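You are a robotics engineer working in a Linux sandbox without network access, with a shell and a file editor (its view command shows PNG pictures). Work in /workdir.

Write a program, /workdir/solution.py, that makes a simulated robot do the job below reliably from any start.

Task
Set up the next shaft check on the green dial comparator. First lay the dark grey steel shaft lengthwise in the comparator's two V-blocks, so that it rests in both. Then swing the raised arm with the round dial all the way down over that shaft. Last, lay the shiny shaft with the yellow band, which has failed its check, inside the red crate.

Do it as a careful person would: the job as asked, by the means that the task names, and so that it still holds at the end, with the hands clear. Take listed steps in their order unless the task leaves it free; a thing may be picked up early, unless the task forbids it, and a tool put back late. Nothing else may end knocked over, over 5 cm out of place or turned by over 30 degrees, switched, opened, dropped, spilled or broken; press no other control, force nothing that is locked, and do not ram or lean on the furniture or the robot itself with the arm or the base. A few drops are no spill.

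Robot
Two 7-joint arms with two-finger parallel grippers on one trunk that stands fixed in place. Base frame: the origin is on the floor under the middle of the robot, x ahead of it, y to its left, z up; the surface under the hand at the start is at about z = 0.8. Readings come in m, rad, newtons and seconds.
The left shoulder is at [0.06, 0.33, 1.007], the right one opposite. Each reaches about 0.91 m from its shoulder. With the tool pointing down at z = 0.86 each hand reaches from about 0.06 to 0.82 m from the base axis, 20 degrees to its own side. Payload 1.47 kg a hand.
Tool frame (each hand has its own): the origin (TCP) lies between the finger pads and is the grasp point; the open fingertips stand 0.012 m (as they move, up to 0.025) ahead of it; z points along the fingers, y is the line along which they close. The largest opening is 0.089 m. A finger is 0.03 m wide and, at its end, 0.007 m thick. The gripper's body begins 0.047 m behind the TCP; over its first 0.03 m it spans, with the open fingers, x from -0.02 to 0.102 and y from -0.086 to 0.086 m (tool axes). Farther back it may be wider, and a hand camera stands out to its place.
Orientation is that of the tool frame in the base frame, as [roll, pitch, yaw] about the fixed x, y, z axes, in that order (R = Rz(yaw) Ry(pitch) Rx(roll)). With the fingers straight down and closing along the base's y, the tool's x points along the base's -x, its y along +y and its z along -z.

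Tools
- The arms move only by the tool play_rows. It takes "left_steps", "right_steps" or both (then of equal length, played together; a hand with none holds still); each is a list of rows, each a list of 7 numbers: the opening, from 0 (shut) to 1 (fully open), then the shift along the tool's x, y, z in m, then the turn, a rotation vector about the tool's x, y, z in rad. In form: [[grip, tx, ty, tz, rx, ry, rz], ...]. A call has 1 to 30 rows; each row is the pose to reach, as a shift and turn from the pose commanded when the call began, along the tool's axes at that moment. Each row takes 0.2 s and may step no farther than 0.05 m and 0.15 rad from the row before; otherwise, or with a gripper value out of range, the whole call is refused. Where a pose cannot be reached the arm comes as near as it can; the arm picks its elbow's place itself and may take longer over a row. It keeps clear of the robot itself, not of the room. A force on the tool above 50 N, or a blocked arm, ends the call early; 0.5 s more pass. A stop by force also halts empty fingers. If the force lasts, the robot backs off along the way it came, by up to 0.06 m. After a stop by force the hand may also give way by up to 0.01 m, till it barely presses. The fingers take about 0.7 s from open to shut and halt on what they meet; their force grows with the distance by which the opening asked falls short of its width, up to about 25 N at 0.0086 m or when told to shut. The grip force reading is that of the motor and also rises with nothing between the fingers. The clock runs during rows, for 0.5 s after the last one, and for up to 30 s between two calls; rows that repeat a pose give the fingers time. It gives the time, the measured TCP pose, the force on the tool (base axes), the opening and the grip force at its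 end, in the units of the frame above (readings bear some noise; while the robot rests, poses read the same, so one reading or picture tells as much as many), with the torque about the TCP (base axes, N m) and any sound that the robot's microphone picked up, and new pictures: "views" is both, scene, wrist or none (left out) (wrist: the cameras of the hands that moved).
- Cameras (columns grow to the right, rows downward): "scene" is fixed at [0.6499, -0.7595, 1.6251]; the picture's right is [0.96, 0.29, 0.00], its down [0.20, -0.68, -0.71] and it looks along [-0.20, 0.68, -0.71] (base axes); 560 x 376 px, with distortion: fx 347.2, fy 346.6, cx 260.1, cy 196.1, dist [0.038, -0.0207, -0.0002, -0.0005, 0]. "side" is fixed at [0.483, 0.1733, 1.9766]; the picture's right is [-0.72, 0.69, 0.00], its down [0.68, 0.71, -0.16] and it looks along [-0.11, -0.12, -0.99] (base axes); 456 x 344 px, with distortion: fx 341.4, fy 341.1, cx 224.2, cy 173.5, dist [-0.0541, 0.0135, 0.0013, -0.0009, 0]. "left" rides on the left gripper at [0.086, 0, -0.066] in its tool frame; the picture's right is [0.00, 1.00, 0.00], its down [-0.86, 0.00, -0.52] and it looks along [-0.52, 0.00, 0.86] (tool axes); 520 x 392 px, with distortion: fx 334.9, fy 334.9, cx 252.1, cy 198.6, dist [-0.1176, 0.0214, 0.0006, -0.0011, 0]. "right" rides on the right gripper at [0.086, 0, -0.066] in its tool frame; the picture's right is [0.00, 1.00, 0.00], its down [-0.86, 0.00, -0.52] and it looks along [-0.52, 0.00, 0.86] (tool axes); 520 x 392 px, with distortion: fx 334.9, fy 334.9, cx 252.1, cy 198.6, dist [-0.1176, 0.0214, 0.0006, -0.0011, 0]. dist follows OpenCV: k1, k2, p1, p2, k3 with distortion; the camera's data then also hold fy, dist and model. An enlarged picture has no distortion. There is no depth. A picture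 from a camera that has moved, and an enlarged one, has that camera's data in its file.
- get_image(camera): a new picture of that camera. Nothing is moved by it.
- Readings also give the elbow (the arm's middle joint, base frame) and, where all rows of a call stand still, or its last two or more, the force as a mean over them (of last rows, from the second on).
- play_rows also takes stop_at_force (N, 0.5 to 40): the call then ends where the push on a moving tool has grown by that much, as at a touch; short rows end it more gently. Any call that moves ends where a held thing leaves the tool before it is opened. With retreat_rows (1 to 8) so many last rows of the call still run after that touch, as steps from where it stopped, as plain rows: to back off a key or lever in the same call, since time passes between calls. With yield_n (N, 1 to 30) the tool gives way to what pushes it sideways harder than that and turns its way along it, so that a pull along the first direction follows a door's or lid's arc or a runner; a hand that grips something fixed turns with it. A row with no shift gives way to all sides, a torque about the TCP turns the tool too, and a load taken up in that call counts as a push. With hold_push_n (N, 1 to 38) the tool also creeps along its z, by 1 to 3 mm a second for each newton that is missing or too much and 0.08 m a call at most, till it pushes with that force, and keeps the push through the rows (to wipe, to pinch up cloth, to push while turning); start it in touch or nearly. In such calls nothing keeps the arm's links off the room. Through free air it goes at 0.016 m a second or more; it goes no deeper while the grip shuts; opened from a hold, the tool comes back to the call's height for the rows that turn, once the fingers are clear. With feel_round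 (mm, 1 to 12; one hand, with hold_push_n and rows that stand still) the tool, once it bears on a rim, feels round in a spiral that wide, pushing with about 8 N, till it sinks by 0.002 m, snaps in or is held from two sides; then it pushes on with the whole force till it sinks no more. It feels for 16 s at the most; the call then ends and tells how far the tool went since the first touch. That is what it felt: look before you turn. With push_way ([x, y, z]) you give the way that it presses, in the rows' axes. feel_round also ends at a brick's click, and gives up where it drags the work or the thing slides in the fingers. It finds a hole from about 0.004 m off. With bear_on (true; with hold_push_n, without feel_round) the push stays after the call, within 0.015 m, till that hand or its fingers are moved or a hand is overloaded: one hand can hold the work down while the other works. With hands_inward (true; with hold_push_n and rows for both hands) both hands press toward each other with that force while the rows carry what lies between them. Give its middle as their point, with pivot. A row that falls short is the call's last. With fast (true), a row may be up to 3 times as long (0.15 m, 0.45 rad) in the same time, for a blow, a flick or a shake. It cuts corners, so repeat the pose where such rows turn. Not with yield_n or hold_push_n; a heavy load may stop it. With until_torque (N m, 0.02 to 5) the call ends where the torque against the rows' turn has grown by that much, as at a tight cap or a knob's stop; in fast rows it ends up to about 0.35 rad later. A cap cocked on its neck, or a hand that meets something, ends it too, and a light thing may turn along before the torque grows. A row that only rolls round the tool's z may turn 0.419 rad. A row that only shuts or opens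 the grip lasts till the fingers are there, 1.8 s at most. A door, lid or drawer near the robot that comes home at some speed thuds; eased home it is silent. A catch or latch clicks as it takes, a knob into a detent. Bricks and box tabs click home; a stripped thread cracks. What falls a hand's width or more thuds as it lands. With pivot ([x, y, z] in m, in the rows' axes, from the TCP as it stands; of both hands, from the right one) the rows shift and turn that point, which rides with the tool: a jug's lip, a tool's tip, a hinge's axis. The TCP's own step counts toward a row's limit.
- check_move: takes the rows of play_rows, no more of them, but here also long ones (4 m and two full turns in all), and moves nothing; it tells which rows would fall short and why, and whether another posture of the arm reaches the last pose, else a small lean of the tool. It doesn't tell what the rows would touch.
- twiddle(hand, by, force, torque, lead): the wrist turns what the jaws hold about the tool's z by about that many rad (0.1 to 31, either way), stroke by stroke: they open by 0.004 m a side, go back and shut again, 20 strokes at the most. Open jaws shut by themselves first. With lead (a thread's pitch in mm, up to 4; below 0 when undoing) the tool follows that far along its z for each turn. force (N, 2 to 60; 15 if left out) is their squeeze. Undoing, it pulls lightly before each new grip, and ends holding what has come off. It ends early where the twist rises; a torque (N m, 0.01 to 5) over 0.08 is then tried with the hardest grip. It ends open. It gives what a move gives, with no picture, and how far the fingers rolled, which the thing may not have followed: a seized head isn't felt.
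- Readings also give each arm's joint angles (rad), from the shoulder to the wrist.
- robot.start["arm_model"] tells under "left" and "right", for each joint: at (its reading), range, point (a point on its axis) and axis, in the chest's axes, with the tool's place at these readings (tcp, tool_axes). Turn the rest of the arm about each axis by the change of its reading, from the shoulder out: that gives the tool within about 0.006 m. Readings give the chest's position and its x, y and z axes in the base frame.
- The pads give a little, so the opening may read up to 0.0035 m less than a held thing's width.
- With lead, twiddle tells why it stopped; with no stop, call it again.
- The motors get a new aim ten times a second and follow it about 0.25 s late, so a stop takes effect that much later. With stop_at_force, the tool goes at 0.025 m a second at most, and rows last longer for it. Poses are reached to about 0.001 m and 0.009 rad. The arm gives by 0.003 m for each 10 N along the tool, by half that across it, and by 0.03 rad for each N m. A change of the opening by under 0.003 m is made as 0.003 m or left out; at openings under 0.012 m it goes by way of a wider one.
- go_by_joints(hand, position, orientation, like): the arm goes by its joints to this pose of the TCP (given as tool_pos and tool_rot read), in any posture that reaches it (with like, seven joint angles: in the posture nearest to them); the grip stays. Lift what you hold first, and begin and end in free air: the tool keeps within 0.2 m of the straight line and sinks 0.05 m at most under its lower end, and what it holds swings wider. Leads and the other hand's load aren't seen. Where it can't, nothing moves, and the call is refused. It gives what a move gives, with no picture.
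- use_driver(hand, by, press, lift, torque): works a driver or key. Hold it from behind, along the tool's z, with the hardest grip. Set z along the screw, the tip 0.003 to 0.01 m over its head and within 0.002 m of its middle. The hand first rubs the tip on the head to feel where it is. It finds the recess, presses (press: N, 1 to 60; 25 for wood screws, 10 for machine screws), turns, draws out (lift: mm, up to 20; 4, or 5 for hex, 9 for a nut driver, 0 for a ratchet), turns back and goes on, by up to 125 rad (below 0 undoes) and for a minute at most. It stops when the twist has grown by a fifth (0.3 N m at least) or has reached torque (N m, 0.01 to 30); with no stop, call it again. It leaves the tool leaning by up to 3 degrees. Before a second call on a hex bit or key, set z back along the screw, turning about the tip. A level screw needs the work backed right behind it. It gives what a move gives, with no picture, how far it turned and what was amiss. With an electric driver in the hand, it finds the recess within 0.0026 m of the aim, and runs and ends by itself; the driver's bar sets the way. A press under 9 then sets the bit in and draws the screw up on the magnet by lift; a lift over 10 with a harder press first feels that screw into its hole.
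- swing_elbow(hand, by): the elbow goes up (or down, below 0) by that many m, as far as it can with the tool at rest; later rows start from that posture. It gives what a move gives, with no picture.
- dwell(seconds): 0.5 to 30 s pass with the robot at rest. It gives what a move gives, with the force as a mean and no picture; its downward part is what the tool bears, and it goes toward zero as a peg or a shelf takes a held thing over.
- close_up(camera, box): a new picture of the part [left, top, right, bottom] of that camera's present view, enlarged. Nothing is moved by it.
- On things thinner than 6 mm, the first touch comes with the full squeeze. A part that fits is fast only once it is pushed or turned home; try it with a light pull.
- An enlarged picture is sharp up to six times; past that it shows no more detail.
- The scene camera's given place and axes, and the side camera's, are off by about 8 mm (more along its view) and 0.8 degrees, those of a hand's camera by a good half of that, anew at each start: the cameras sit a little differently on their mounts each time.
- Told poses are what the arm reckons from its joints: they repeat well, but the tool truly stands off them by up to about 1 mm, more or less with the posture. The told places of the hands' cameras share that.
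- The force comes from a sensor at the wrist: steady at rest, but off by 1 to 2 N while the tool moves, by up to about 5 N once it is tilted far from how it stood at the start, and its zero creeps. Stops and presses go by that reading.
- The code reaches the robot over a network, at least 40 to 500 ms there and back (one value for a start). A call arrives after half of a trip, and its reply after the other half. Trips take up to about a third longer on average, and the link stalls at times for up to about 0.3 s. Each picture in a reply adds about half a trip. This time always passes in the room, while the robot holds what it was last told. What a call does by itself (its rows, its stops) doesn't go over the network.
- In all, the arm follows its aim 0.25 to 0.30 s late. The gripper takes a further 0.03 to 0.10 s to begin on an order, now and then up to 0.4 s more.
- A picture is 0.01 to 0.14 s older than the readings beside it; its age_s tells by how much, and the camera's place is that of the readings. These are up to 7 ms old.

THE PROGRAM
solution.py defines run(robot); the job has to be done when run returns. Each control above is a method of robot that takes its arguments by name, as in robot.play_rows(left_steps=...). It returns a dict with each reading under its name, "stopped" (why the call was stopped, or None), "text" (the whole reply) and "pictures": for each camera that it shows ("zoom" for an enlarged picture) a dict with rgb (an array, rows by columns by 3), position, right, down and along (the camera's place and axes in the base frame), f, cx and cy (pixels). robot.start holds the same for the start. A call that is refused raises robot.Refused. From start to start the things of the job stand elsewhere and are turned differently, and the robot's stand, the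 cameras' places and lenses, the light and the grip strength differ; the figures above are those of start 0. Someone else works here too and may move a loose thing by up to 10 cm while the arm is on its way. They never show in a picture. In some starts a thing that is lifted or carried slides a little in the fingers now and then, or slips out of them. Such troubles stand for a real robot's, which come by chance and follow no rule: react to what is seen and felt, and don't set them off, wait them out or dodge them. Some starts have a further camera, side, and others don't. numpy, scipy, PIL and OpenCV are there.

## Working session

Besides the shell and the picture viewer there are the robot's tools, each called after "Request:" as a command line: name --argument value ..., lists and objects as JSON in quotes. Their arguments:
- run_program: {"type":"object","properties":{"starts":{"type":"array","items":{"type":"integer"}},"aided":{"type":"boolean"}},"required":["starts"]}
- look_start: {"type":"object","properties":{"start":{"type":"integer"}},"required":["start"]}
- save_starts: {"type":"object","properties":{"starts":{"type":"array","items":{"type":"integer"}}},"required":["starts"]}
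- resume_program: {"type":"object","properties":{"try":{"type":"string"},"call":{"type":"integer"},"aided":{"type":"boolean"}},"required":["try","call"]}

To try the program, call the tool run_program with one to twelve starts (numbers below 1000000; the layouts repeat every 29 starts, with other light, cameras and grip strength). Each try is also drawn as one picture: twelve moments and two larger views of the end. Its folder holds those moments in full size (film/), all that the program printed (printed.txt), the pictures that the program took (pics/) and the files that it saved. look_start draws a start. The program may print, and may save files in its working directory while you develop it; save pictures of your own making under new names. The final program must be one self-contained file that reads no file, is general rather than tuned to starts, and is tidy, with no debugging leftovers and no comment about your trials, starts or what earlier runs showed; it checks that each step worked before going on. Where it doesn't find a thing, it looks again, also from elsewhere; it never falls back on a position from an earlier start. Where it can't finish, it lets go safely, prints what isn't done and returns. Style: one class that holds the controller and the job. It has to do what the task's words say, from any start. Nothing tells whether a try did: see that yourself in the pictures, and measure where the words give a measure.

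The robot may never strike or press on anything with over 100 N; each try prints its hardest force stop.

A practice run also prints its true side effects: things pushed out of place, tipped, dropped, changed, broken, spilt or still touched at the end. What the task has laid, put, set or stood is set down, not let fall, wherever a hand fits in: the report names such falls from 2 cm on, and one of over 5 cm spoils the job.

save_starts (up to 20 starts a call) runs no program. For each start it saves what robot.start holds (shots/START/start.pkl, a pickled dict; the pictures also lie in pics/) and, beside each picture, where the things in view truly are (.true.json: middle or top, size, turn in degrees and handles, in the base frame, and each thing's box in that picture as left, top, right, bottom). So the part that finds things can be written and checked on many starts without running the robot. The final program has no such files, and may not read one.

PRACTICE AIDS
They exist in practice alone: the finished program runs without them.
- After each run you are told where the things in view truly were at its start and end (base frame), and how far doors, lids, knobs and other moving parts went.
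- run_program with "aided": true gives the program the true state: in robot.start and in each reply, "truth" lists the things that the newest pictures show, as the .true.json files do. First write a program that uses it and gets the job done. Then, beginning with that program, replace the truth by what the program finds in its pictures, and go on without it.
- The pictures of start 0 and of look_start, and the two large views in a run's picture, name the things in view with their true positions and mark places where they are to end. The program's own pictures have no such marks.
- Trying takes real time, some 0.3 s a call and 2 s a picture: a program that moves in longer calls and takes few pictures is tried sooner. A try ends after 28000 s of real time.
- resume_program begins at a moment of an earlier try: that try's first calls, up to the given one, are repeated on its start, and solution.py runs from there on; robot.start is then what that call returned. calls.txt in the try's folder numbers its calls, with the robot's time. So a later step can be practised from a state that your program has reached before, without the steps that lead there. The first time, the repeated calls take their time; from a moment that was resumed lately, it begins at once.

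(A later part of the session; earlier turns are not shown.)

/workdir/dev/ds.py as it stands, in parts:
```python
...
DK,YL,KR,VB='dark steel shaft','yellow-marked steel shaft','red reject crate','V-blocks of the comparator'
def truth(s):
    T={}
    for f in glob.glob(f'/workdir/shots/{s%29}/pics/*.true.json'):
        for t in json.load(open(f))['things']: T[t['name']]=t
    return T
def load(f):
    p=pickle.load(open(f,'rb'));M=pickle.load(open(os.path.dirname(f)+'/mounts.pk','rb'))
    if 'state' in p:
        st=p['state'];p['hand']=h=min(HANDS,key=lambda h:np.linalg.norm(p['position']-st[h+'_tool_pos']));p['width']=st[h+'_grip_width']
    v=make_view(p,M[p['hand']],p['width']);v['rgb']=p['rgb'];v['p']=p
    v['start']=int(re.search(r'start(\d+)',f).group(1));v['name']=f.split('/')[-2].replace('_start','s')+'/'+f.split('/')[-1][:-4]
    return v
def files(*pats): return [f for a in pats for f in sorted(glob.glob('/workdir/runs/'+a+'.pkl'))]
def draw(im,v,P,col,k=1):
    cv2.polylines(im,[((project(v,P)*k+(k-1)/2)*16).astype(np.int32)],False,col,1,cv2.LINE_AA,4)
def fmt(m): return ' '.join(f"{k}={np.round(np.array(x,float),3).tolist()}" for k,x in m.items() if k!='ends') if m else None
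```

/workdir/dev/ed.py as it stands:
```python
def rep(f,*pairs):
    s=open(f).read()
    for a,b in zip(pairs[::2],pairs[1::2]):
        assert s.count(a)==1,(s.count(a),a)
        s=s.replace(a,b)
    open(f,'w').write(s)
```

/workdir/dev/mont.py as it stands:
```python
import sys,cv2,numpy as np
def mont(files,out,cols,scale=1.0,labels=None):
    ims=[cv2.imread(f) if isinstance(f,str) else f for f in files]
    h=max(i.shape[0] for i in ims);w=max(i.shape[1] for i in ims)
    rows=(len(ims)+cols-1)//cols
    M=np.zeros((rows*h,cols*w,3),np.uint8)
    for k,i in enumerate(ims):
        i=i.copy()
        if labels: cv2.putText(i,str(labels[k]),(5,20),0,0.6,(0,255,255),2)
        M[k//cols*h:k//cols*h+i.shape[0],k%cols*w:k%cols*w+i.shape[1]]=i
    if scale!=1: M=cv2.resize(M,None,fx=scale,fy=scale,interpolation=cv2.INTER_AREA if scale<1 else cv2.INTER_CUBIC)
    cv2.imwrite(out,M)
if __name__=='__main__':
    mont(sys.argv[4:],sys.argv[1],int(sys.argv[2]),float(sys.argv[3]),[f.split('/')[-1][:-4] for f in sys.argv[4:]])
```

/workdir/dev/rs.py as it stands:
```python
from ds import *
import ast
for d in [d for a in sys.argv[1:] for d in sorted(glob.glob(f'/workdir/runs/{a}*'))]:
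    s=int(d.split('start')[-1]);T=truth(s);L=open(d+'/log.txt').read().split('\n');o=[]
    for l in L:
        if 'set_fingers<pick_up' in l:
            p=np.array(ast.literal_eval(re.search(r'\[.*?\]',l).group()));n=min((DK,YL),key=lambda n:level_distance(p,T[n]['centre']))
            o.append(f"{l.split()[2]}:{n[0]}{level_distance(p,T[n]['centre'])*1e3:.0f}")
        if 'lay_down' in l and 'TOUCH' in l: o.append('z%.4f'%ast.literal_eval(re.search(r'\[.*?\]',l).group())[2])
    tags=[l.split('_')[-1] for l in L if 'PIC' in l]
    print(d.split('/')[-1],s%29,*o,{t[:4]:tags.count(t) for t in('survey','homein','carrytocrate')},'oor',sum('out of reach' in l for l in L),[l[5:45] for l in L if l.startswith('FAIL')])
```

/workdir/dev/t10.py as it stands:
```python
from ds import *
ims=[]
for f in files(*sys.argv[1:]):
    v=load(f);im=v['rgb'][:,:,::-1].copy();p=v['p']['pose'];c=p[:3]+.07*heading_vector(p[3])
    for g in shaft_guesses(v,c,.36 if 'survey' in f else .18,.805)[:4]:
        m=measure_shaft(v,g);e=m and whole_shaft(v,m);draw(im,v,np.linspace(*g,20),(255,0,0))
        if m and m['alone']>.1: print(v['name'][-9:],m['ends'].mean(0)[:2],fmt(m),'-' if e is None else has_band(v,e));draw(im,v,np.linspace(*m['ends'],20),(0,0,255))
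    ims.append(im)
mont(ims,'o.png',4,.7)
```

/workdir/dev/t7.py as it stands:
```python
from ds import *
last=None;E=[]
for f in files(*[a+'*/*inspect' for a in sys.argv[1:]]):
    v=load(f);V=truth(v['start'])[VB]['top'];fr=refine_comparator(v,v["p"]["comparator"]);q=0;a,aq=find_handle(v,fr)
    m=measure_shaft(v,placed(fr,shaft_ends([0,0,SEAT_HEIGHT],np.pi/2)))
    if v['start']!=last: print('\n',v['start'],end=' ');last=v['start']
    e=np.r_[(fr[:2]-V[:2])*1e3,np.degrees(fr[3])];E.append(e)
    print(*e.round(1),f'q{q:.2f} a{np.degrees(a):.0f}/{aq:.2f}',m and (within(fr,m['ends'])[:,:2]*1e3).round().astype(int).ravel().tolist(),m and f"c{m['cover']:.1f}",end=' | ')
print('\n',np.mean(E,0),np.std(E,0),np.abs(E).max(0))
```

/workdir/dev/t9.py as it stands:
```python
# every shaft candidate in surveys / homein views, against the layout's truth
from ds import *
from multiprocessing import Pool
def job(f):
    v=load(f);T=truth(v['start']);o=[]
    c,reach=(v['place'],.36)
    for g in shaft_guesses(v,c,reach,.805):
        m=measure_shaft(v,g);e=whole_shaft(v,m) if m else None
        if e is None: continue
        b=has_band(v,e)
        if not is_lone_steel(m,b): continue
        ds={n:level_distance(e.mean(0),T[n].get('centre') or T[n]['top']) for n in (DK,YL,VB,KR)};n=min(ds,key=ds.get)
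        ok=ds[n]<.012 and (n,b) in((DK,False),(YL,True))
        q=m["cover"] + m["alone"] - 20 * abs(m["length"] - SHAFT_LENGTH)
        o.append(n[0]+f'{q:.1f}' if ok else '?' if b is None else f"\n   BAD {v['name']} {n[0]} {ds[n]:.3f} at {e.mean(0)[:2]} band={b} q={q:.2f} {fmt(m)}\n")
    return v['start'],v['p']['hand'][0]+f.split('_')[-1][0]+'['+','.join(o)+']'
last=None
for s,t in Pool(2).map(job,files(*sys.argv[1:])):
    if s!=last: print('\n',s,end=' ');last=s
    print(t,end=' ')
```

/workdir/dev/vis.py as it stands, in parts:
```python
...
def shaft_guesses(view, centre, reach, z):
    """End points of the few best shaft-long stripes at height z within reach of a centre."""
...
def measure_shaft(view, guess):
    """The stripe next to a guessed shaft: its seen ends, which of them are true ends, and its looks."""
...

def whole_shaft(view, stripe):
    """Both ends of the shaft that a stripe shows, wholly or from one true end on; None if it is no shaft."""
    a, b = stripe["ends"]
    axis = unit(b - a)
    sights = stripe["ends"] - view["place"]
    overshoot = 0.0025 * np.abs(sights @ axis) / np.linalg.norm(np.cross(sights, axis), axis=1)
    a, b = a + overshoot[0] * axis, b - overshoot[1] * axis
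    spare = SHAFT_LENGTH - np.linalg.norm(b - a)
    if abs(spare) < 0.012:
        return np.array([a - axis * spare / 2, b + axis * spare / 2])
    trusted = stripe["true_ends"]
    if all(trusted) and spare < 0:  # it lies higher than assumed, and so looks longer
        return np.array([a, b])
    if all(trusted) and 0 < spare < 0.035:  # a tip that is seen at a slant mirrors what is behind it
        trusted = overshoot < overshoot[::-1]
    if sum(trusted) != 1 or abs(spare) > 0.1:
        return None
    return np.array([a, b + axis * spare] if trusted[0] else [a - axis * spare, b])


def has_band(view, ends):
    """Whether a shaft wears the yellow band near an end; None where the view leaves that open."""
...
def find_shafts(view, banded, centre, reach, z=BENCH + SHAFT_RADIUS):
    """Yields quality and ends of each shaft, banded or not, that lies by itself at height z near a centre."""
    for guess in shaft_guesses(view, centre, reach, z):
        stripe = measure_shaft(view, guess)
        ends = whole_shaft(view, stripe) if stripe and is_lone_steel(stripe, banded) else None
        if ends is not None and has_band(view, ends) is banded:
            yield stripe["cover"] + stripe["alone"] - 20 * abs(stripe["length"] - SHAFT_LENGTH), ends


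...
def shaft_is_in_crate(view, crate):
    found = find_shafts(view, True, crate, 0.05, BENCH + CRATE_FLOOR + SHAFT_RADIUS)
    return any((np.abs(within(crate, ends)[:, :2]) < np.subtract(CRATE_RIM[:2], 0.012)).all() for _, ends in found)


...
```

Request:
run_program --starts '[486332,682257,55975,885813,474189,99424,298982,216045,707482,892358,469500,724530]'

```text
start 486332: the program ran to its end; ended at 195 s after 75 calls; force stops 0; side effects: none; picture: runs/013_start486332/film.png
truly, at the start (base frame, m): dark steel shaft middle [0.411, -0.179, 0.805], turned -96.0 degrees; V-blocks of the comparator top [0.575, -0.13, 0.852], turned -90.0 degrees; dial arm middle [0.666, -0.134, 0.976], turned to 75.0 degrees (shut 0.0, open 100.0); yellow-marked steel shaft middle [0.293, -0.154, 0.805], turned 109.0 degrees; red reject crate top [0.345, 0.34, 0.814], turned 117.0 degrees; dial plunger middle [0.613, -0.13, 0.975], slid to -0.0 (shut 0.0, open 0.008); dial needle middle [0.665, -0.13, 1.001], turned to -0.1 degrees (shut 0.0, open 576.0); 8 mm GO ring gauge middle [0.535, 0.065, 0.805], turned -103.0 degrees; 10 mm GO ring gauge middle [0.535, 0.145, 0.805], turned -78.0 degrees; reject crate middle [0.345, 0.34, 0.837], turned 117.0 degrees
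truly, at the end (base frame, m): dark steel shaft middle [0.575, -0.132, 0.857], turned 90.0 degrees; V-blocks of the comparator top [0.575, -0.13, 0.852], turned -90.0 degrees; dial arm middle [0.588, -0.134, 0.925], turned to -0.0 degrees (shut 0.0, open 100.0); yellow-marked steel shaft middle [0.347, 0.336, 0.819], turned 93.0 degrees; red reject crate top [0.345, 0.34, 0.814], turned 117.0 degrees; reject crate middle [0.345, 0.34, 0.837], turned 117.0 degrees
truly, parts that move: dial arm turns from 0 (shut) to 100 (open) degrees: 75 at the start, -0 to 75 on the way, -0 at the end; dial plunger slides from 0 (shut) to 8 (open) mm: -0 at the start, -0 to 2.5 on the way, 2.5 at the end; dial needle turns from 0 (shut) to 576 (open) degrees: -0.1 at the start, -0.1 to 180.4 on the way, 180.4 at the end; sliding jaw of the caliper slides from 0 (shut) to 130 (open) mm: 20 at the start, 20 to 20 on the way, 20 at the end; lid of the gauge case turns from 0 (shut) to 105 (open) degrees: -0 at the start, -0 to -0 on the way, -0 at the end
All three steps are done.

start 682257: the program ran to its end; ended at 204 s after 78 calls; force stops 0; side effects: none; picture: runs/013_start682257/film.png
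truly, at the start (base frame, m): dark steel shaft middle [0.506, -0.192, 0.805], turned -71.0 degrees; V-blocks of the comparator top [0.625, -0.13, 0.852], turned -90.0 degrees; dial arm middle [0.716, -0.134, 0.976], turned to 75.0 degrees (shut 0.0, open 100.0); yellow-marked steel shaft middle [0.403, -0.203, 0.805], turned -81.0 degrees; red reject crate top [0.391, 0.205, 0.814], turned -104.0 degrees; dial plunger middle [0.663, -0.13, 0.975], slid to -0.0 (shut 0.0, open 0.008); reject crate middle [0.391, 0.205, 0.837], turned -104.0 degrees; 8 mm GO ring gauge middle [0.585, 0.065, 0.805], turned -103.0 degrees; 10 mm GO ring gauge middle [0.585, 0.145, 0.805], turned -78.0 degrees
truly, at the end (base frame, m): dark steel shaft middle [0.625, -0.132, 0.857], turned -90.0 degrees; V-blocks of the comparator top [0.625, -0.13, 0.852], turned -90.0 degrees; dial arm middle [0.638, -0.134, 0.925], turned to -0.0 degrees (shut 0.0, open 100.0); yellow-marked steel shaft middle [0.388, 0.203, 0.819], turned 101.0 degrees; red reject crate top [0.391, 0.205, 0.814], turned -104.0 degrees
truly, parts that move: dial arm turns from 0 (shut) to 100 (open) degrees: 75 at the start, -0 to 75 on the way, -0 at the end; dial plunger slides from 0 (shut) to 8 (open) mm: -0 at the start, -0 to 2.5 on the way, 2.5 at the end; sliding jaw of the caliper slides from 0 (shut) to 130 (open) mm: 20 at the start, 20 to 20 on the way, 20 at the end; lid of the gauge case turns from 0 (shut) to 105 (open) degrees: -0 at the start, -0 to -0 on the way, -0 at the end; dial needle turns from 0 (shut) to 576 (open) degrees: 180.4 at the start, 180.4 to 180.4 on the way, 180.4 at the end
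All three steps are done.

start 55975: the program ran to its end; ended at 176 s after 73 calls; force stops 0; side effects: none; picture: runs/013_start55975/film.png
truly, at the start (base frame, m): dark steel shaft middle [0.477, -0.154, 0.805], turned 60.0 degrees; V-blocks of the comparator top [0.625, -0.13, 0.852], turned -90.0 degrees; dial arm middle [0.716, -0.134, 0.976], turned to 75.0 degrees (shut 0.0, open 100.0); yellow-marked steel shaft middle [0.381, -0.125, 0.805], turned -95.0 degrees; red reject crate top [0.421, 0.424, 0.814], turned -103.0 degrees; dial plunger middle [0.663, -0.13, 0.975], slid to -0.0 (shut 0.0, open 0.008); 8 mm GO ring gauge middle [0.585, 0.065, 0.805], turned -103.0 degrees; 10 mm GO ring gauge middle [0.585, 0.145, 0.805], turned -78.0 degrees
truly, at the end (base frame, m): dark steel shaft middle [0.625, -0.131, 0.857], turned 90.0 degrees; V-blocks of the comparator top [0.625, -0.13, 0.852], turned -90.0 degrees; dial arm middle [0.638, -0.134, 0.925], turned to -0.0 degrees (shut 0.0, open 100.0); yellow-marked steel shaft middle [0.422, 0.422, 0.819], turned -78.0 degrees; red reject crate top [0.421, 0.424, 0.814], turned -103.0 degrees; reject crate middle [0.421, 0.424, 0.837], turned -103.0 degrees
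truly, parts that move: dial arm turns from 0 (shut) to 100 (open) degrees: 75 at the start, -0 to 75.5 on the way, -0 at the end; dial plunger slides from 0 (shut) to 8 (open) mm: -0 at the start, -0 to 2.5 on the way, 2.5 at the end; sliding jaw of the caliper slides from 0 (shut) to 130 (open) mm: 20 at the start, 20 to 20 on the way, 20 at the end; lid of the gauge case turns from 0 (shut) to 105 (open) degrees: -0 at the start, -0 to -0 on the way, -0 at the end
All three steps are done.

start 885813: the program ran to its end; ended at 214 s after 79 calls; force stops 0; side effects: none; picture: runs/013_start885813/film.png
truly, at the start (base frame, m): dark steel shaft middle [0.455, -0.162, 0.805], turned 179.0 degrees; V-blocks of the comparator top [0.625, -0.13, 0.852], turned -90.0 degrees; dial arm middle [0.716, -0.134, 0.976], turned to 75.0 degrees (shut 0.0, open 100.0); yellow-marked steel shaft middle [0.289, -0.231, 0.805], turned 86.0 degrees; red reject crate top [0.431, 0.201, 0.814], turned 85.0 degrees; dial plunger middle [0.663, -0.13, 0.975], slid to -0.0 (shut 0.0, open 0.008); reject crate middle [0.431, 0.201, 0.837], turned 85.0 degrees; 8 mm GO ring gauge middle [0.585, 0.065, 0.805], turned -103.0 degrees; 10 mm GO ring gauge middle [0.585, 0.145, 0.805], turned -78.0 degrees
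truly, at the end (base frame, m): dark steel shaft middle [0.625, -0.132, 0.857], turned -90.0 degrees; V-blocks of the comparator top [0.625, -0.13, 0.852], turned -90.0 degrees; dial arm middle [0.638, -0.134, 0.925], turned to -0.0 degrees (shut 0.0, open 100.0); yellow-marked steel shaft middle [0.43, 0.196, 0.819], turned -119.0 degrees; red reject crate top [0.431, 0.201, 0.814], turned 85.0 degrees
truly, parts that move: dial arm turns from 0 (shut) to 100 (open) degrees: 75 at the start, -0 to 75 on the way, -0 at the end; dial plunger slides from 0 (shut) to 8 (open) mm: -0 at the start, -0 to 2.5 on the way, 2.5 at the end; sliding jaw of the caliper slides from 0 (shut) to 130 (open) mm: 20 at the start, 20 to 20 on the way, 20 at the end; lid of the gauge case turns from 0 (shut) to 105 (open) degrees: -0 at the start, -0 to -0 on the way, -0 at the end; dial needle turns from 0 (shut) to 576 (open) degrees: -0.1 at the start, -0.1 to 180.4 on the way, 180.4 at the end
All three steps are done.

start 474189: the program ran to its end; ended at 188 s after 74 calls; force stops 0; side effects: none; picture: runs/013_start474189/film.png
truly, at the start (base frame, m): dark steel shaft middle [0.489, -0.182, 0.805], turned 75.0 degrees; V-blocks of the comparator top [0.575, -0.18, 0.852], turned -90.0 degrees; dial arm middle [0.666, -0.184, 0.976], turned to 75.0 degrees (shut 0.0, open 100.0); yellow-marked steel shaft middle [0.313, -0.307, 0.805], turned 107.0 degrees; red reject crate top [0.373, 0.168, 0.814], turned 84.0 degrees; dial plunger middle [0.613, -0.18, 0.975], slid to -0.0 (shut 0.0, open 0.008); dial needle middle [0.665, -0.18, 1.001], turned to -0.1 degrees (shut 0.0, open 576.0); reject crate middle [0.373, 0.168, 0.837], turned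 84.0 degrees; 10 mm GO ring gauge middle [0.535, 0.095, 0.805], turned -78.0 degrees; 8 mm GO ring gauge middle [0.535, 0.015, 0.805], turned -103.0 degrees; lid of the gauge case middle [0.679, 0.05, 0.824], turned to -0.0 degrees (shut 0.0, open 105.0); wooden gauge case middle [0.68, 0.05, 0.81], turned -90.0 degrees
truly, at the end (base frame, m): dark steel shaft middle [0.575, -0.182, 0.857], turned 90.0 degrees; V-blocks of the comparator top [0.575, -0.18, 0.852], turned -90.0 degrees; dial arm middle [0.588, -0.184, 0.925], turned to -0.0 degrees (shut 0.0, open 100.0); yellow-marked steel shaft middle [0.373, 0.165, 0.819], turned 109.0 degrees; red reject crate top [0.373, 0.168, 0.814], turned 84.0 degrees
truly, parts that move: dial arm turns from 0 (shut) to 100 (open) degrees: 75 at the start, -0 to 76.3 on the way, -0 at the end; dial plunger slides from 0 (shut) to 8 (open) mm: -0 at the start, -0 to 2.5 on the way, 2.5 at the end; dial needle turns from 0 (shut) to 576 (open) degrees: -0.1 at the start, -0.1 to 180.4 on the way, 180.4 at the end; lid of the gauge case turns from 0 (shut) to 105 (open) degrees: -0 at the start, -0 to -0 on the way, -0 at the end; sliding jaw of the caliper slides from 0 (shut) to 130 (open) mm: 20 at the start, 20 to 20 on the way, 20 at the end; right bench drawer slides from 0 (shut) to 340 (open) mm: 0 at the start, 0 to 0 on the way, 0 at the end
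Setback: the shaft isn't seen in the crate.
All three steps are done.

start 99424: the program ran to its end; ended at 218 s after 77 calls; force stops 0; side effects: none; picture: runs/013_start99424/film.png
truly, at the start (base frame, m): dark steel shaft middle [0.387, -0.063, 0.805], turned -65.0 degrees; V-blocks of the comparator top [0.575, -0.13, 0.852], turned -90.0 degrees; dial arm middle [0.666, -0.134, 0.976], turned to 75.0 degrees (shut 0.0, open 100.0); yellow-marked steel shaft middle [0.232, -0.144, 0.805], turned 85.0 degrees; red reject crate top [0.333, 0.233, 0.814], turned -91.0 degrees; reject crate middle [0.333, 0.233, 0.837], turned -91.0 degrees; dial plunger middle [0.613, -0.13, 0.975], slid to -0.0 (shut 0.0, open 0.008); 10 mm GO ring gauge middle [0.535, 0.145, 0.805], turned -78.0 degrees; 8 mm GO ring gauge middle [0.535, 0.065, 0.805], turned -103.0 degrees
truly, at the end (base frame, m): dark steel shaft middle [0.575, -0.129, 0.857], turned 90.0 degrees; V-blocks of the comparator top [0.575, -0.13, 0.852], turned -90.0 degrees; dial arm middle [0.588, -0.134, 0.925], turned to -0.0 degrees (shut 0.0, open 100.0); yellow-marked steel shaft middle [0.332, 0.228, 0.819], turned -116.0 degrees; red reject crate top [0.333, 0.233, 0.814], turned -91.0 degrees
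truly, parts that move: dial arm turns from 0 (shut) to 100 (open) degrees: 75 at the start, -0 to 75 on the way, -0 at the end; dial plunger slides from 0 (shut) to 8 (open) mm: -0 at the start, -0 to 2.5 on the way, 2.5 at the end; dial needle turns from 0 (shut) to 576 (open) degrees: -0.1 at the start, -0.1 to 180.4 on the way, 180.4 at the end; sliding jaw of the caliper slides from 0 (shut) to 130 (open) mm: 20 at the start, 20 to 20 on the way, 20 at the end; lid of the gauge case turns from 0 (shut) to 105 (open) degrees: -0 at the start, -0 to -0 on the way, -0 at the end; left bench drawer slides from 0 (shut) to 340 (open) mm: 0 at the start, 0 to 0 on the way, 0 at the end
All three steps are done.

start 298982: the program ran to its end; ended at 185 s after 72 calls; force stops 0; side effects: none; picture: runs/013_start298982/film.png
truly, at the start (base frame, m): dark steel shaft middle [0.43, -0.185, 0.805], turned 105.0 degrees; V-blocks of the comparator top [0.575, -0.18, 0.852], turned -90.0 degrees; dial arm middle [0.666, -0.184, 0.976], turned to 75.0 degrees (shut 0.0, open 100.0); yellow-marked steel shaft middle [0.272, -0.282, 0.805], turned -65.0 degrees; red reject crate top [0.36, 0.15, 0.814], turned -90.0 degrees; reject crate middle [0.36, 0.15, 0.837], turned -90.0 degrees; dial plunger middle [0.613, -0.18, 0.975], slid to -0.0 (shut 0.0, open 0.008); 8 mm GO ring gauge middle [0.535, 0.015, 0.805], turned -103.0 degrees; 10 mm GO ring gauge middle [0.535, 0.095, 0.805], turned -78.0 degrees
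truly, at the end (base frame, m): dark steel shaft middle [0.575, -0.181, 0.857], turned -90.0 degrees; V-blocks of the comparator top [0.575, -0.18, 0.852], turned -90.0 degrees; dial arm middle [0.588, -0.184, 0.925], turned to -0.0 degrees (shut 0.0, open 100.0); yellow-marked steel shaft middle [0.359, 0.148, 0.819], turned -65.0 degrees; red reject crate top [0.36, 0.15, 0.814], turned -90.0 degrees
truly, parts that move: dial arm turns from 0 (shut) to 100 (open) degrees: 75 at the start, -0 to 75.1 on the way, -0 at the end; dial plunger slides from 0 (shut) to 8 (open) mm: -0 at the start, -0 to 2.5 on the way, 2.5 at the end; dial needle turns from 0 (shut) to 576 (open) degrees: -0.1 at the start, -0.1 to 180.4 on the way, 180.4 at the end; sliding jaw of the caliper slides from 0 (shut) to 130 (open) mm: 20 at the start, 20 to 20 on the way, 20 at the end; lid of the gauge case turns from 0 (shut) to 105 (open) degrees: -0 at the start, -0 to -0 on the way, -0 at the end
All three steps are done.

start 216045: the program ran to its end; ended at 180 s after 75 calls; force stops 0; side effects: none; picture: runs/013_start216045/film.png
truly, at the start (base frame, m): dark steel shaft middle [0.494, -0.183, 0.805], turned 114.0 degrees; V-blocks of the comparator top [0.625, -0.13, 0.852], turned -90.0 degrees; dial arm middle [0.716, -0.134, 0.976], turned to 75.0 degrees (shut 0.0, open 100.0); yellow-marked steel shaft middle [0.326, -0.207, 0.805], turned 84.0 degrees; red reject crate top [0.41, 0.2, 0.814], turned -90.0 degrees; dial plunger middle [0.663, -0.13, 0.975], slid to -0.0 (shut 0.0, open 0.008); reject crate middle [0.41, 0.2, 0.837], turned -90.0 degrees; 8 mm GO ring gauge middle [0.585, 0.065, 0.805], turned -103.0 degrees; 10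 mm GO ring gauge middle [0.585, 0.145, 0.805], turned -78.0 degrees; lid of the gauge case middle [0.729, 0.1, 0.824], turned to -0.0 degrees (shut 0.0, open 105.0); wooden gauge case middle [0.73, 0.1, 0.81], turned -90.0 degrees
truly, at the end (base frame, m): dark steel shaft middle [0.625, -0.132, 0.857], turned 90.0 degrees; V-blocks of the comparator top [0.625, -0.13, 0.852], turned -90.0 degrees; dial arm middle [0.638, -0.134, 0.925], turned to -0.0 degrees (shut 0.0, open 100.0); yellow-marked steel shaft middle [0.409, 0.195, 0.819], turned 65.0 degrees; red reject crate top [0.41, 0.2, 0.814], turned -90.0 degrees
truly, parts that move: dial arm turns from 0 (shut) to 100 (open) degrees: 75 at the start, -0 to 75.1 on the way, -0 at the end; dial plunger slides from 0 (shut) to 8 (open) mm: -0 at the start, -0 to 2.5 on the way, 2.5 at the end; lid of the gauge case turns from 0 (shut) to 105 (open) degrees: -0 at the start, -0 to -0 on the way, -0 at the end; sliding jaw of the caliper slides from 0 (shut) to 130 (open) mm: 20 at the start, 20 to 20 on the way, 20 at the end
All three steps are done.

start 707482: the program ran to its end; ended at 212 s after 78 calls; force stops 0; side effects: none; picture: runs/013_start707482/film.png
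truly, at the start (base frame, m): dark steel shaft middle [0.466, -0.155, 0.805], turned 89.0 degrees; V-blocks of the comparator top [0.625, -0.13, 0.852], turned -90.0 degrees; dial arm middle [0.716, -0.134, 0.976], turned to 75.0 degrees (shut 0.0, open 100.0); yellow-marked steel shaft middle [0.348, -0.264, 0.805], turned -68.0 degrees; red reject crate top [0.387, 0.151, 0.814], turned -8.0 degrees; reject crate middle [0.387, 0.151, 0.837], turned -8.0 degrees; dial plunger middle [0.663, -0.13, 0.975], slid to -0.0 (shut 0.0, open 0.008); 8 mm GO ring gauge middle [0.585, 0.065, 0.805], turned -103.0 degrees; 10 mm GO ring gauge middle [0.585, 0.145, 0.805], turned -78.0 degrees; lid of the gauge case middle [0.729, 0.1, 0.824], turned to -0.0 degrees (shut 0.0, open 105.0); wooden gauge case middle [0.73, 0.1, 0.81], turned -90.0 degrees
truly, at the end (base frame, m): dark steel shaft middle [0.625, -0.132, 0.857], turned -90.0 degrees; V-blocks of the comparator top [0.625, -0.13, 0.852], turned -90.0 degrees; dial arm middle [0.638, -0.134, 0.925], turned to -0.0 degrees (shut 0.0, open 100.0); yellow-marked steel shaft middle [0.389, 0.151, 0.819], turned -33.0 degrees; red reject crate top [0.387, 0.151, 0.814], turned -8.0 degrees
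truly, parts that move: dial arm turns from 0 (shut) to 100 (open) degrees: 75 at the start, -0 to 77.8 on the way, -0 at the end; dial plunger slides from 0 (shut) to 8 (open) mm: -0 at the start, -0 to 2.5 on the way, 2.5 at the end; lid of the gauge case turns from 0 (shut) to 105 (open) degrees: -0 at the start, -0 to -0 on the way, -0 at the end; sliding jaw of the caliper slides from 0 (shut) to 130 (open) mm: 20 at the start, 20 to 20 on the way, 20 at the end; dial needle turns from 0 (shut) to 576 (open) degrees: 180.4 at the start, 180.4 to 180.4 on the way, 180.4 at the end; right bench drawer slides from 0 (shut) to 340 (open) mm: 0 at the start, 0 to 0 on the way, 0 at the end
All three steps are done.

start 892358: the program ran to its end; ended at 175 s after 74 calls; force stops 0; side effects: none; picture: runs/013_start892358/film.png
truly, at the start (base frame, m): dark steel shaft middle [0.467, -0.341, 0.805], turned 49.0 degrees; V-blocks of the comparator top [0.625, -0.18, 0.852], turned -90.0 degrees; dial arm middle [0.716, -0.184, 0.976], turned to 75.0 degrees (shut 0.0, open 100.0); yellow-marked steel shaft middle [0.333, -0.129, 0.805], turned 50.0 degrees; red reject crate top [0.396, 0.188, 0.814], turned 100.0 degrees; reject crate middle [0.396, 0.188, 0.837], turned 100.0 degrees; dial plunger middle [0.663, -0.18, 0.975], slid to -0.0 (shut 0.0, open 0.008); 8 mm GO ring gauge middle [0.585, 0.015, 0.805], turned -103.0 degrees; 10 mm GO ring gauge middle [0.585, 0.095, 0.805], turned -78.0 degrees
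truly, at the end (base frame, m): dark steel shaft middle [0.625, -0.182, 0.857], turned 90.0 degrees; V-blocks of the comparator top [0.625, -0.18, 0.852], turned -90.0 degrees; dial arm middle [0.638, -0.184, 0.925], turned to -0.0 degrees (shut 0.0, open 100.0); yellow-marked steel shaft middle [0.396, 0.183, 0.819], turned 75.0 degrees; red reject crate top [0.396, 0.188, 0.814], turned 100.0 degrees
truly, parts that move: dial arm turns from 0 (shut) to 100 (open) degrees: 75 at the start, -0 to 75.6 on the way, -0 at the end; dial plunger slides from 0 (shut) to 8 (open) mm: -0 at the start, -0 to 2.5 on the way, 2.5 at the end; sliding jaw of the caliper slides from 0 (shut) to 130 (open) mm: 20 at the start, 20 to 20 on the way, 20 at the end; lid of the gauge case turns from 0 (shut) to 105 (open) degrees: -0 at the start, -0 to -0 on the way, -0 at the end; right bench drawer slides from 0 (shut) to 340 (open) mm: 0 at the start, 0 to 0 on the way, 0 at the end; left bench drawer slides from 0 (shut) to 340 (open) mm: 0 at the start, 0 to 0 on the way, 0 at the end
All three steps are done.

start 469500: the program ran to its end; ended at 209 s after 75 calls; force stops 0; side effects: none; picture: runs/013_start469500/film.png
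truly, at the start (base frame, m): dark steel shaft middle [0.449, -0.112, 0.805], turned -104.0 degrees; V-blocks of the comparator top [0.575, -0.08, 0.852], turned -90.0 degrees; dial arm middle [0.666, -0.084, 0.976], turned to 75.0 degrees (shut 0.0, open 100.0); yellow-marked steel shaft middle [0.272, -0.158, 0.805], turned 62.0 degrees; red reject crate top [0.331, 0.255, 0.814], turned -70.0 degrees; dial plunger middle [0.613, -0.08, 0.975], slid to -0.0 (shut 0.0, open 0.008); reject crate middle [0.331, 0.255, 0.837], turned -70.0 degrees; 8 mm GO ring gauge middle [0.535, 0.115, 0.805], turned -103.0 degrees; 10 mm GO ring gauge middle [0.535, 0.195, 0.805], turned -78.0 degrees; lid of the gauge case middle [0.679, 0.15, 0.824], turned to -0.0 degrees (shut 0.0, open 105.0); wooden gauge case middle [0.68, 0.15, 0.81], turned -90.0 degrees
truly, at the end (base frame, m): dark steel shaft middle [0.575, -0.081, 0.857], turned -90.0 degrees; V-blocks of the comparator top [0.575, -0.08, 0.852], turned -90.0 degrees; dial arm middle [0.588, -0.084, 0.925], turned to -0.0 degrees (shut 0.0, open 100.0); yellow-marked steel shaft middle [0.332, 0.25, 0.819], turned -94.0 degrees; red reject crate top [0.331, 0.255, 0.814], turned -70.0 degrees
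truly, parts that move: dial arm turns from 0 (shut) to 100 (open) degrees: 75 at the start, -0 to 75 on the way, -0 at the end; dial plunger slides from 0 (shut) to 8 (open) mm: -0 at the start, -0 to 2.5 on the way, 2.5 at the end; lid of the gauge case turns from 0 (shut) to 105 (open) degrees: -0 at the start, -0 to -0 on the way, -0 at the end; dial needle turns from 0 (shut) to 576 (open) degrees: -0.1 at the start, -0.1 to 180.4 on the way, 180.4 at the end; sliding jaw of the caliper slides from 0 (shut) to 130 (open) mm: 20 at the start, 20 to 20 on the way, 20 at the end
All three steps are done.

start 724530: the program ran to its end; ended at 170 s after 67 calls; force stops 0; side effects: none; picture: runs/013_start724530/film.png
truly, at the start (base frame, m): dark steel shaft middle [0.516, 0.002, 0.805], turned 10.0 degrees; V-blocks of the comparator top [0.625, -0.13, 0.852], turned -90.0 degrees; dial arm middle [0.716, -0.134, 0.976], turned to 75.0 degrees (shut 0.0, open 100.0); yellow-marked steel shaft middle [0.395, -0.368, 0.805], turned 94.0 degrees; red reject crate top [0.395, 0.208, 0.814], turned 83.0 degrees; reject crate middle [0.395, 0.208, 0.837], turned 83.0 degrees; dial plunger middle [0.663, -0.13, 0.975], slid to -0.0 (shut 0.0, open 0.008); 8 mm GO ring gauge middle [0.585, 0.065, 0.805], turned -103.0 degrees; 10 mm GO ring gauge middle [0.585, 0.145, 0.805], turned -78.0 degrees
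truly, at the end (base frame, m): dark steel shaft middle [0.625, -0.132, 0.857], turned -90.0 degrees; V-blocks of the comparator top [0.625, -0.13, 0.852], turned -90.0 degrees; dial arm middle [0.638, -0.134, 0.925], turned to -0.0 degrees (shut 0.0, open 100.0); yellow-marked steel shaft middle [0.394, 0.206, 0.819], turned 108.0 degrees; red reject crate top [0.395, 0.208, 0.814], turned 83.0 degrees
truly, parts that move: dial arm turns from 0 (shut) to 100 (open) degrees: 75 at the start, -0 to 75 on the way, -0 at the end; dial plunger slides from 0 (shut) to 8 (open) mm: -0 at the start, -0 to 2.5 on the way, 2.5 at the end; sliding jaw of the caliper slides from 0 (shut) to 130 (open) mm: 20 at the start, 20 to 20 on the way, 20 at the end; lid of the gauge case turns from 0 (shut) to 105 (open) degrees: -0 at the start, -0 to -0 on the way, -0 at the end; dial needle turns from 0 (shut) to 576 (open) degrees: -0.1 at the start, -0.1 to 180.4 on the way, 180.4 at the end
All three steps are done.
```

```bash
cd /workdir/dev; python3 rs.py 013; python3 t7.py 013_start707482 013_start474189;  grep -n 'seat_dark\|lower_dial' ../runs/013_start707482/log.txt | cut -c1-200 | tail -16; ls ../runs/013_start474189 | tr '\n' ' '
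```

```text
013_start216045 24 r:d1 z0.8748 l:y3 z0.8395 {'surv': 6, 'home': 4, 'carr': 1} oor 0 []
013_start298982 21 r:d1 z0.8745 r:y1 z0.8389 {'surv': 3, 'home': 4, 'carr': 1} oor 0 []
013_start469500 19 r:d0 z0.8730 l:y3 z0.8397 {'surv': 6, 'home': 4, 'carr': 1} oor 0 []
013_start474189 10 r:d2 z0.8739 r:y2 z0.8396 {'surv': 6, 'home': 4, 'carr': 1} oor 0 ["the shaft isn't seen in the crate"]
013_start486332 2 r:d1 z0.8736 l:y1 z0.8396 {'surv': 6, 'home': 4, 'carr': 1} oor 0 []
013_start55975 5 r:d0 z0.8742 l:y1 z0.8391 {'surv': 6, 'home': 4, 'carr': 1} oor 0 []
013_start682257 3 r:d2 z0.8753 r:y1 z0.8394 {'surv': 6, 'home': 4, 'carr': 1} oor 0 []
013_start707482 27 r:d1 z0.8742 r:y1 z0.8396 {'surv': 6, 'home': 4, 'carr': 1} oor 0 []
013_start724530 23 r:d1 z0.8738 r:y1 z0.8393 {'surv': 3, 'home': 4, 'carr': 1} oor 0 []
013_start885813 8 r:d1 z0.8731 l:y3 z0.8397 {'surv': 6, 'home': 4, 'carr': 1} oor 0 []
013_start892358 28 r:d1 z0.8736 l:y2 z0.8396 {'surv': 6, 'home': 4, 'carr': 1} oor 0 []
013_start99424 12 r:d1 z0.8734 l:y1 z0.8394 {'surv': 6, 'home': 4, 'carr': 1} oor 0 []

 707482 -0.3 0.7 0.6 q0.00 a76/0.83 None None | -0.3 0.7 0.6 q0.00 a76/0.82 [0, -125, 1, 126] c0.8 | -0.3 1.1 0.6 q0.00 a76/0.81 [0, -126, 1, 126] c0.8 | -0.3 0.7 0.4 q0.00 a0/0.75 [1, -125, -1, 124] c0.7 | 
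 474189 -1.4 0.5 0.4 q0.00 a76/0.87 None None | -0.6 0.9 0.1 q0.00 a76/0.85 [1, -125, 1, 128] c0.8 | -1.0 0.5 0.2 q0.00 a76/0.86 [1, -125, 1, 128] c0.8 | -1.0 0.1 -0.2 q0.00 a2/0.74 [2, -124, -1, 127] c0.7 | 
 [-0.66   0.68   0.342] [0.41  0.284 0.254] [1.418 1.14  0.599]
8:19.9 travel<inspect<seat_dark_shaft r [0.584, -0.2109, 1.0604] [-270.0, 12.0, 0.0] q [-0.6, 0.1, 0.8, 1.8, -0.1, 1.1, 1.9] F [-0.5, 0.2, -0.2] w 0.0887 0.1
15:42.2 pick_up<fetch<seat_dark_shaft r [0.4656, -0.154, 0.979] [-90.0, 0.0, 0.0] q [-0.3, -0.1, 0.6, 2.1, 0.1, 1.1, -1.2] F [0.0, 0.3, -0.2] w 0.0257 0.1
23:62.4 carry<seat_dark_shaft r [0.4452, -0.1341, 0.93] [-241.0, 0.0, 0.0] q [-0.5, -0.2, 1.0, 2.2, 0.2, 1.0, 1.4] F [-0.1, 0.3, -1.4] w 0.01 27.6
24:64.1 carry<seat_dark_shaft r [0.4446, -0.1313, 0.9303] [-269.0, -0.0, -0.0] q [-0.6, -0.2, 1.1, 2.2, 0.2, 1.0, 1.9] F [0.1, -0.2, -1.3] w 0.01 28.0
25:65.9 seat_dark_shaft r [0.5127, -0.1312, 0.9055] [-270.0, 35.0, -0.0] q [-0.9, -0.3, 1.4, 2.6, 0.0, 0.1, 2.1] F [-0.4, -0.2, -1.7] w 0.01 27.8
26:70.8 approach<seat_dark_shaft r [0.614, -0.1283, 0.9024] [-269.0, 35.0, -0.0] q [-1.8, -0.4, 2.2, 2.2, 0.1, 0.1, 1.9] F [-0.1, 0.0, -1.2] w 0.01 27.7
28:75.8 touch_down<lay_down<seat_dark_shaft r [0.6134, -0.1301, 0.8742] [-269.0, 35.0, 0.0] q [-1.9, -0.4, 2.3, 2.2, 0.2, 0.1, 1.9] F [-0.7, 0.1, -0.5] w 0.01 27.6 TOUCH
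33:88.2 travel<inspect<seat_dark_shaft r [0.5853, -0.2154, 1.0602] [-270.0, 12.0, -0.0] q [-0.7, 0.1, 1.0, 1.8, -0.1, 1.1, 1.8] F [-0.1, 0.0, -0.2] w 0.0887 0.1
35:89.7 travel<inspect<lower_dial_arm r [0.5858, -0.2141, 1.06] [-269.0, 12.0, 0.0] q [-0.7, 0.1, 1.0, 1.8, -0.1, 1.1, 1.9] F [0.2, 0.0, 0.1] w 0.0887 0.1
37:91.8 travel<lower_dial_arm r [0.6637, -0.1912, 1.0495] [-269.0, 19.0, 0.0] q [-0.5, 0.4, 0.9, 1.6, -0.5, 1.0, 2.1] F [0.1, -0.3, -0.2] w 0.0405 0.2
38:95.8 approach<lower_dial_arm r [0.6911, -0.1911, 0.9773] [-269.0, 20.0, 0.0] q [-0.4, 0.5, 0.8, 1.6, -0.6, 0.9, 2.1] F [0.1, -0.1, -0.1] w 0.0399 0.1
39:98.2 set_fingers<lower_dial_arm r [0.6916, -0.1916, 0.9773] [-270.0, 20.0, -0.0] q [-0.4, 0.5, 0.8, 1.6, -0.6, 0.9, 2.1] F [-0.8, -1.7, 2.1] w 0.0156 8.2
40:103.8 lower_dial_arm r [0.6354, -0.191, 0.9185] [-269.0, 42.0, -0.0] q [-0.3, 0.2, 0.5, 2.2, -1.4, 0.2, 3.0] F [-3.1, 0.5, -0.2] w 0.0156 8.3
41:106.8 lower_dial_arm r [0.6346, -0.1907, 0.9103] [-270.0, 45.0, -0.0] q [1.0, 0.3, -0.9, 2.2, -1.2, -0.1, 3.1] F [-3.8, 0.1, -0.1] w 0.0156 7.9 TOUCH
42:109.1 set_fingers<release<lower_dial_arm r [0.6357, -0.1923, 0.9089] [-269.0, 45.0, 1.0] q [1.1, 0.4, -1.0, 2.2, -1.2, -0.2, 3.1] F [0.2, 0.0, -0.1] w 0.0257 0.0
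44:113.5 travel<inspect<lower_dial_arm r [0.5858, -0.2145, 1.06] [-269.0, 12.0, -0.0] q [2.0, -0.3, -1.6, 1.8, -0.4, 1.2, 2.0] F [0.3, 0.1, 0.3] w 0.0884 0.0
01_survey.pkl 02_survey.pkl 03_survey.pkl 04_inspect.pkl 05_homein.pkl 06_homein.pkl 07_pickup.pkl 08_inspect.pkl 09_inspect.pkl 10_inspect.pkl 11_homein.pkl 12_homein.pkl 13_pickup.pkl 14_carrytocrate.pkl 15_rejectbandedshaft.pkl 16_survey.pkl 17_survey.pkl 18_survey.pkl calls.txt film film.png log.txt mounts.pk pics printed.txt solution.py 
```

```bash
cd /workdir/dev && cat > t15.py <<'E'
from ds import *
ims=[]
for f in files(*sys.argv[1:]):
    v=load(f);im=v['rgb'][:,:,::-1].copy();K=truth(v['start'])[KR];c=np.r_[K['top'][:2],.8,np.radians(K['yaw'])]
    ok=shaft_is_in_crate(v,c)
    g=shaft_guesses(v,c,.05,.819)[0]
    m=measure_shaft(v,g);e=m and whole_shaft(v,m)
    print(v['name'][4:12],ok,fmt(m),'-' if e is None else has_band(v,e))
    if not ok: draw(im,v,np.linspace(*m['ends'],2)+[0,.02,0],(255,0,0));ims.append(im)
mont(ims,'o.png',2,1)
E
python3 t15.py '01*/*rejectbanded*'
```

```text
120/18_r True true_ends=[1.0, 1.0] length=0.229 cover=0.995 alone=1.0 tint=[0.208, -0.007] shade=-0.052 True
123/18_r True true_ends=[1.0, 1.0] length=0.237 cover=0.998 alone=1.0 tint=[0.193, -0.037] shade=-0.181 True
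127/27_r True true_ends=[1.0, 1.0] length=0.234 cover=0.941 alone=1.0 tint=[0.21, 0.018] shade=-0.096 True
129/15_r True true_ends=[1.0, 1.0] length=0.245 cover=0.993 alone=1.0 tint=[0.228, -0.009] shade=-0.232 True
138/15_r True true_ends=[1.0, 1.0] length=0.227 cover=0.996 alone=1.0 tint=[0.14, -0.027] shade=-0.092 True
142/22_r True true_ends=[1.0, 1.0] length=0.239 cover=0.995 alone=1.0 tint=[0.037, -0.011] shade=-0.023 True
11618/18 True true_ends=[1.0, 1.0] length=0.239 cover=0.998 alone=1.0 tint=[0.177, 0.002] shade=-0.125 True
17420/18 True true_ends=[1.0, 1.0] length=0.24 cover=0.996 alone=1.0 tint=[0.101, -0.031] shade=-0.046 True
2915/18_ True true_ends=[1.0, 1.0] length=0.24 cover=1.0 alone=1.0 tint=[0.141, -0.03] shade=-0.128 True
5816/18_ True true_ends=[1.0, 1.0] length=0.239 cover=1.0 alone=1.0 tint=[0.174, -0.036] shade=-0.135 True
8717/18_ True true_ends=[1.0, 1.0] length=0.248 cover=0.997 alone=1.0 tint=[0.154, -0.008] shade=-0.113 True
216045/1 True true_ends=[1.0, 1.0] length=0.229 cover=0.994 alone=1.0 tint=[0.177, -0.018] shade=-0.059 True
298982/1 True true_ends=[1.0, 1.0] length=0.248 cover=0.997 alone=1.0 tint=[0.15, -0.006] shade=-0.076 True
469500/1 True true_ends=[1.0, 1.0] length=0.244 cover=0.988 alone=1.0 tint=[0.33, -0.001] shade=-0.223 True
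474189/1 False true_ends=[1.0, 1.0] length=0.214 cover=0.97 alone=1.0 tint=[0.265, -0.002] shade=-0.217 -
486332/1 True true_ends=[1.0, 1.0] length=0.228 cover=0.994 alone=1.0 tint=[0.135, -0.02] shade=-0.135 True
55975/18 True true_ends=[1.0, 1.0] length=0.238 cover=1.0 alone=1.0 tint=[0.074, -0.045] shade=-0.098 True
682257/1 True true_ends=[1.0, 1.0] length=0.227 cover=0.996 alone=1.0 tint=[0.286, 0.005] shade=-0.208 True
707482/1 True true_ends=[1.0, 1.0] length=0.237 cover=0.998 alone=1.0 tint=[0.194, -0.059] shade=-0.188 True
724530/1 True true_ends=[1.0, 1.0] length=0.23 cover=0.995 alone=1.0 tint=[0.147, 0.003] shade=-0.179 True
885813/1 True true_ends=[1.0, 1.0] length=0.239 cover=1.0 alone=1.0 tint=[0.319, 0.023] shade=-0.195 True
892358/1 True None -
99424/18 True true_ends=[1.0, 1.0] length=0.24 cover=0.998 alone=1.0 tint=[0.213, 0.024] shade=-0.083 True
```

View /workdir/dev/o.png

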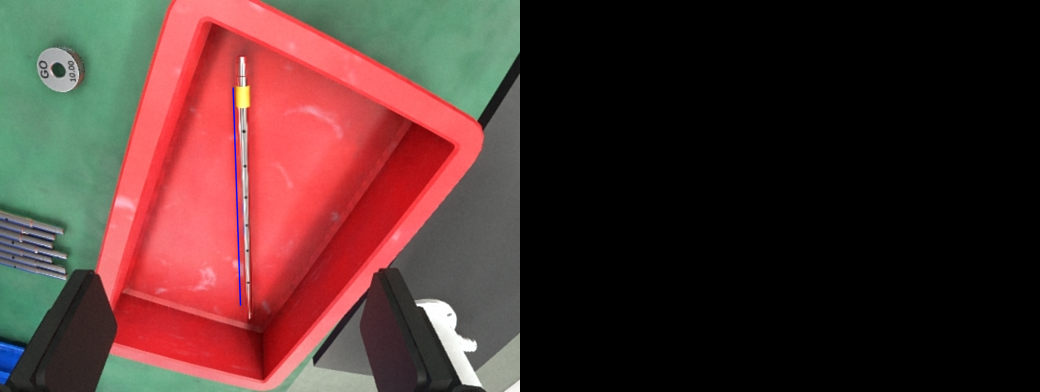

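```bash
cd /workdir/dev && cat > e2.py <<'E'
from ed import rep
rep('vis.py','def whole_shaft(view, stripe):','def whole_shaft(view, stripe, banded):',
'    if all(trusted) and 0 < spare < 0.035:  # a tip that is seen at a slant mirrors what is behind it',
'    if all(trusted) and 0 < spare < (0.06 if banded else 0.035):  # a tip seen at a slant mirrors what is behind it',
'whole_shaft(view, stripe) if','whole_shaft(view, stripe, banded) if')
E
python3 e2.py; sed -i 's/whole_shaft(v,m)/whole_shaft(v,m,True)/' t10.py t15.py t9.py; grep -h -i 'slip\|slid\|moved\|someone' ../runs/01*/log.txt ../runs/00[89]*/log.txt | head; tail -5 ../runs/013_start474189/calls.txt | cut -c1-300; python3 - <<'E'
import pickle
s=pickle.load(open('/workdir/shots/0/start.pkl','rb'));print(list(s));print(s.get('text'))
E
```

```text
70 177.3 s play_rows
71 177.7 s get_image
72 181.3 s play_rows
73 181.6 s get_image
74 187.7 s go_by_joints
['stopped', 'text', 'clock', 'left_tool_pos', 'left_tool_rot', 'left_wrist_force', 'left_moment', 'left_grip_width', 'left_gripper_force', 'left_joint angles', 'left_elbow', 'right_tool_pos', 'right_tool_rot', 'right_wrist_force', 'right_moment', 'right_grip_width', 'right_gripper_force', 'right_joint angles', 'right_elbow', 'chest position', 'chest axes', 'pictures', 'arm_model']
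clock: 0.0
left_tool_pos: [0.3183, 0.0364, 1.1712]
left_tool_rot: [3.141, 0.0, -3.141]
left_wrist_force: [0.0, 0.0, 0.0]
left_moment: [0.0, 0.0, 0.0]
left_grip_width: 0.0889
left_gripper_force: 0.0
left_joint angles: [0.682, -0.237, 0.136, 1.698, 0.031, 1.677, -2.323]
left_elbow: [0.0411, 0.3359, 1.3039]
right_tool_pos: [0.3443, -0.3087, 1.1282]
right_tool_rot: [3.14, 0.002, -3.142]
right_wrist_force: [0.0, 0.0, 0.0]
right_moment: [0.0, 0.0, 0.0]
right_grip_width: 0.0889
right_gripper_force: 0.1
right_joint angles: [1.244, -0.908, -0.611, 2.089, -0.487, 1.826, -2.44]
right_elbow: [0.0231, -0.5332, 1.2211]
chest position: [-0.0001, 0.0001, 1.0071]
chest axes: [[1.0, -0.0002, 0.0], [0.0002, 1.0, 0.0], [0.0, 0.0, 1.0]]
```

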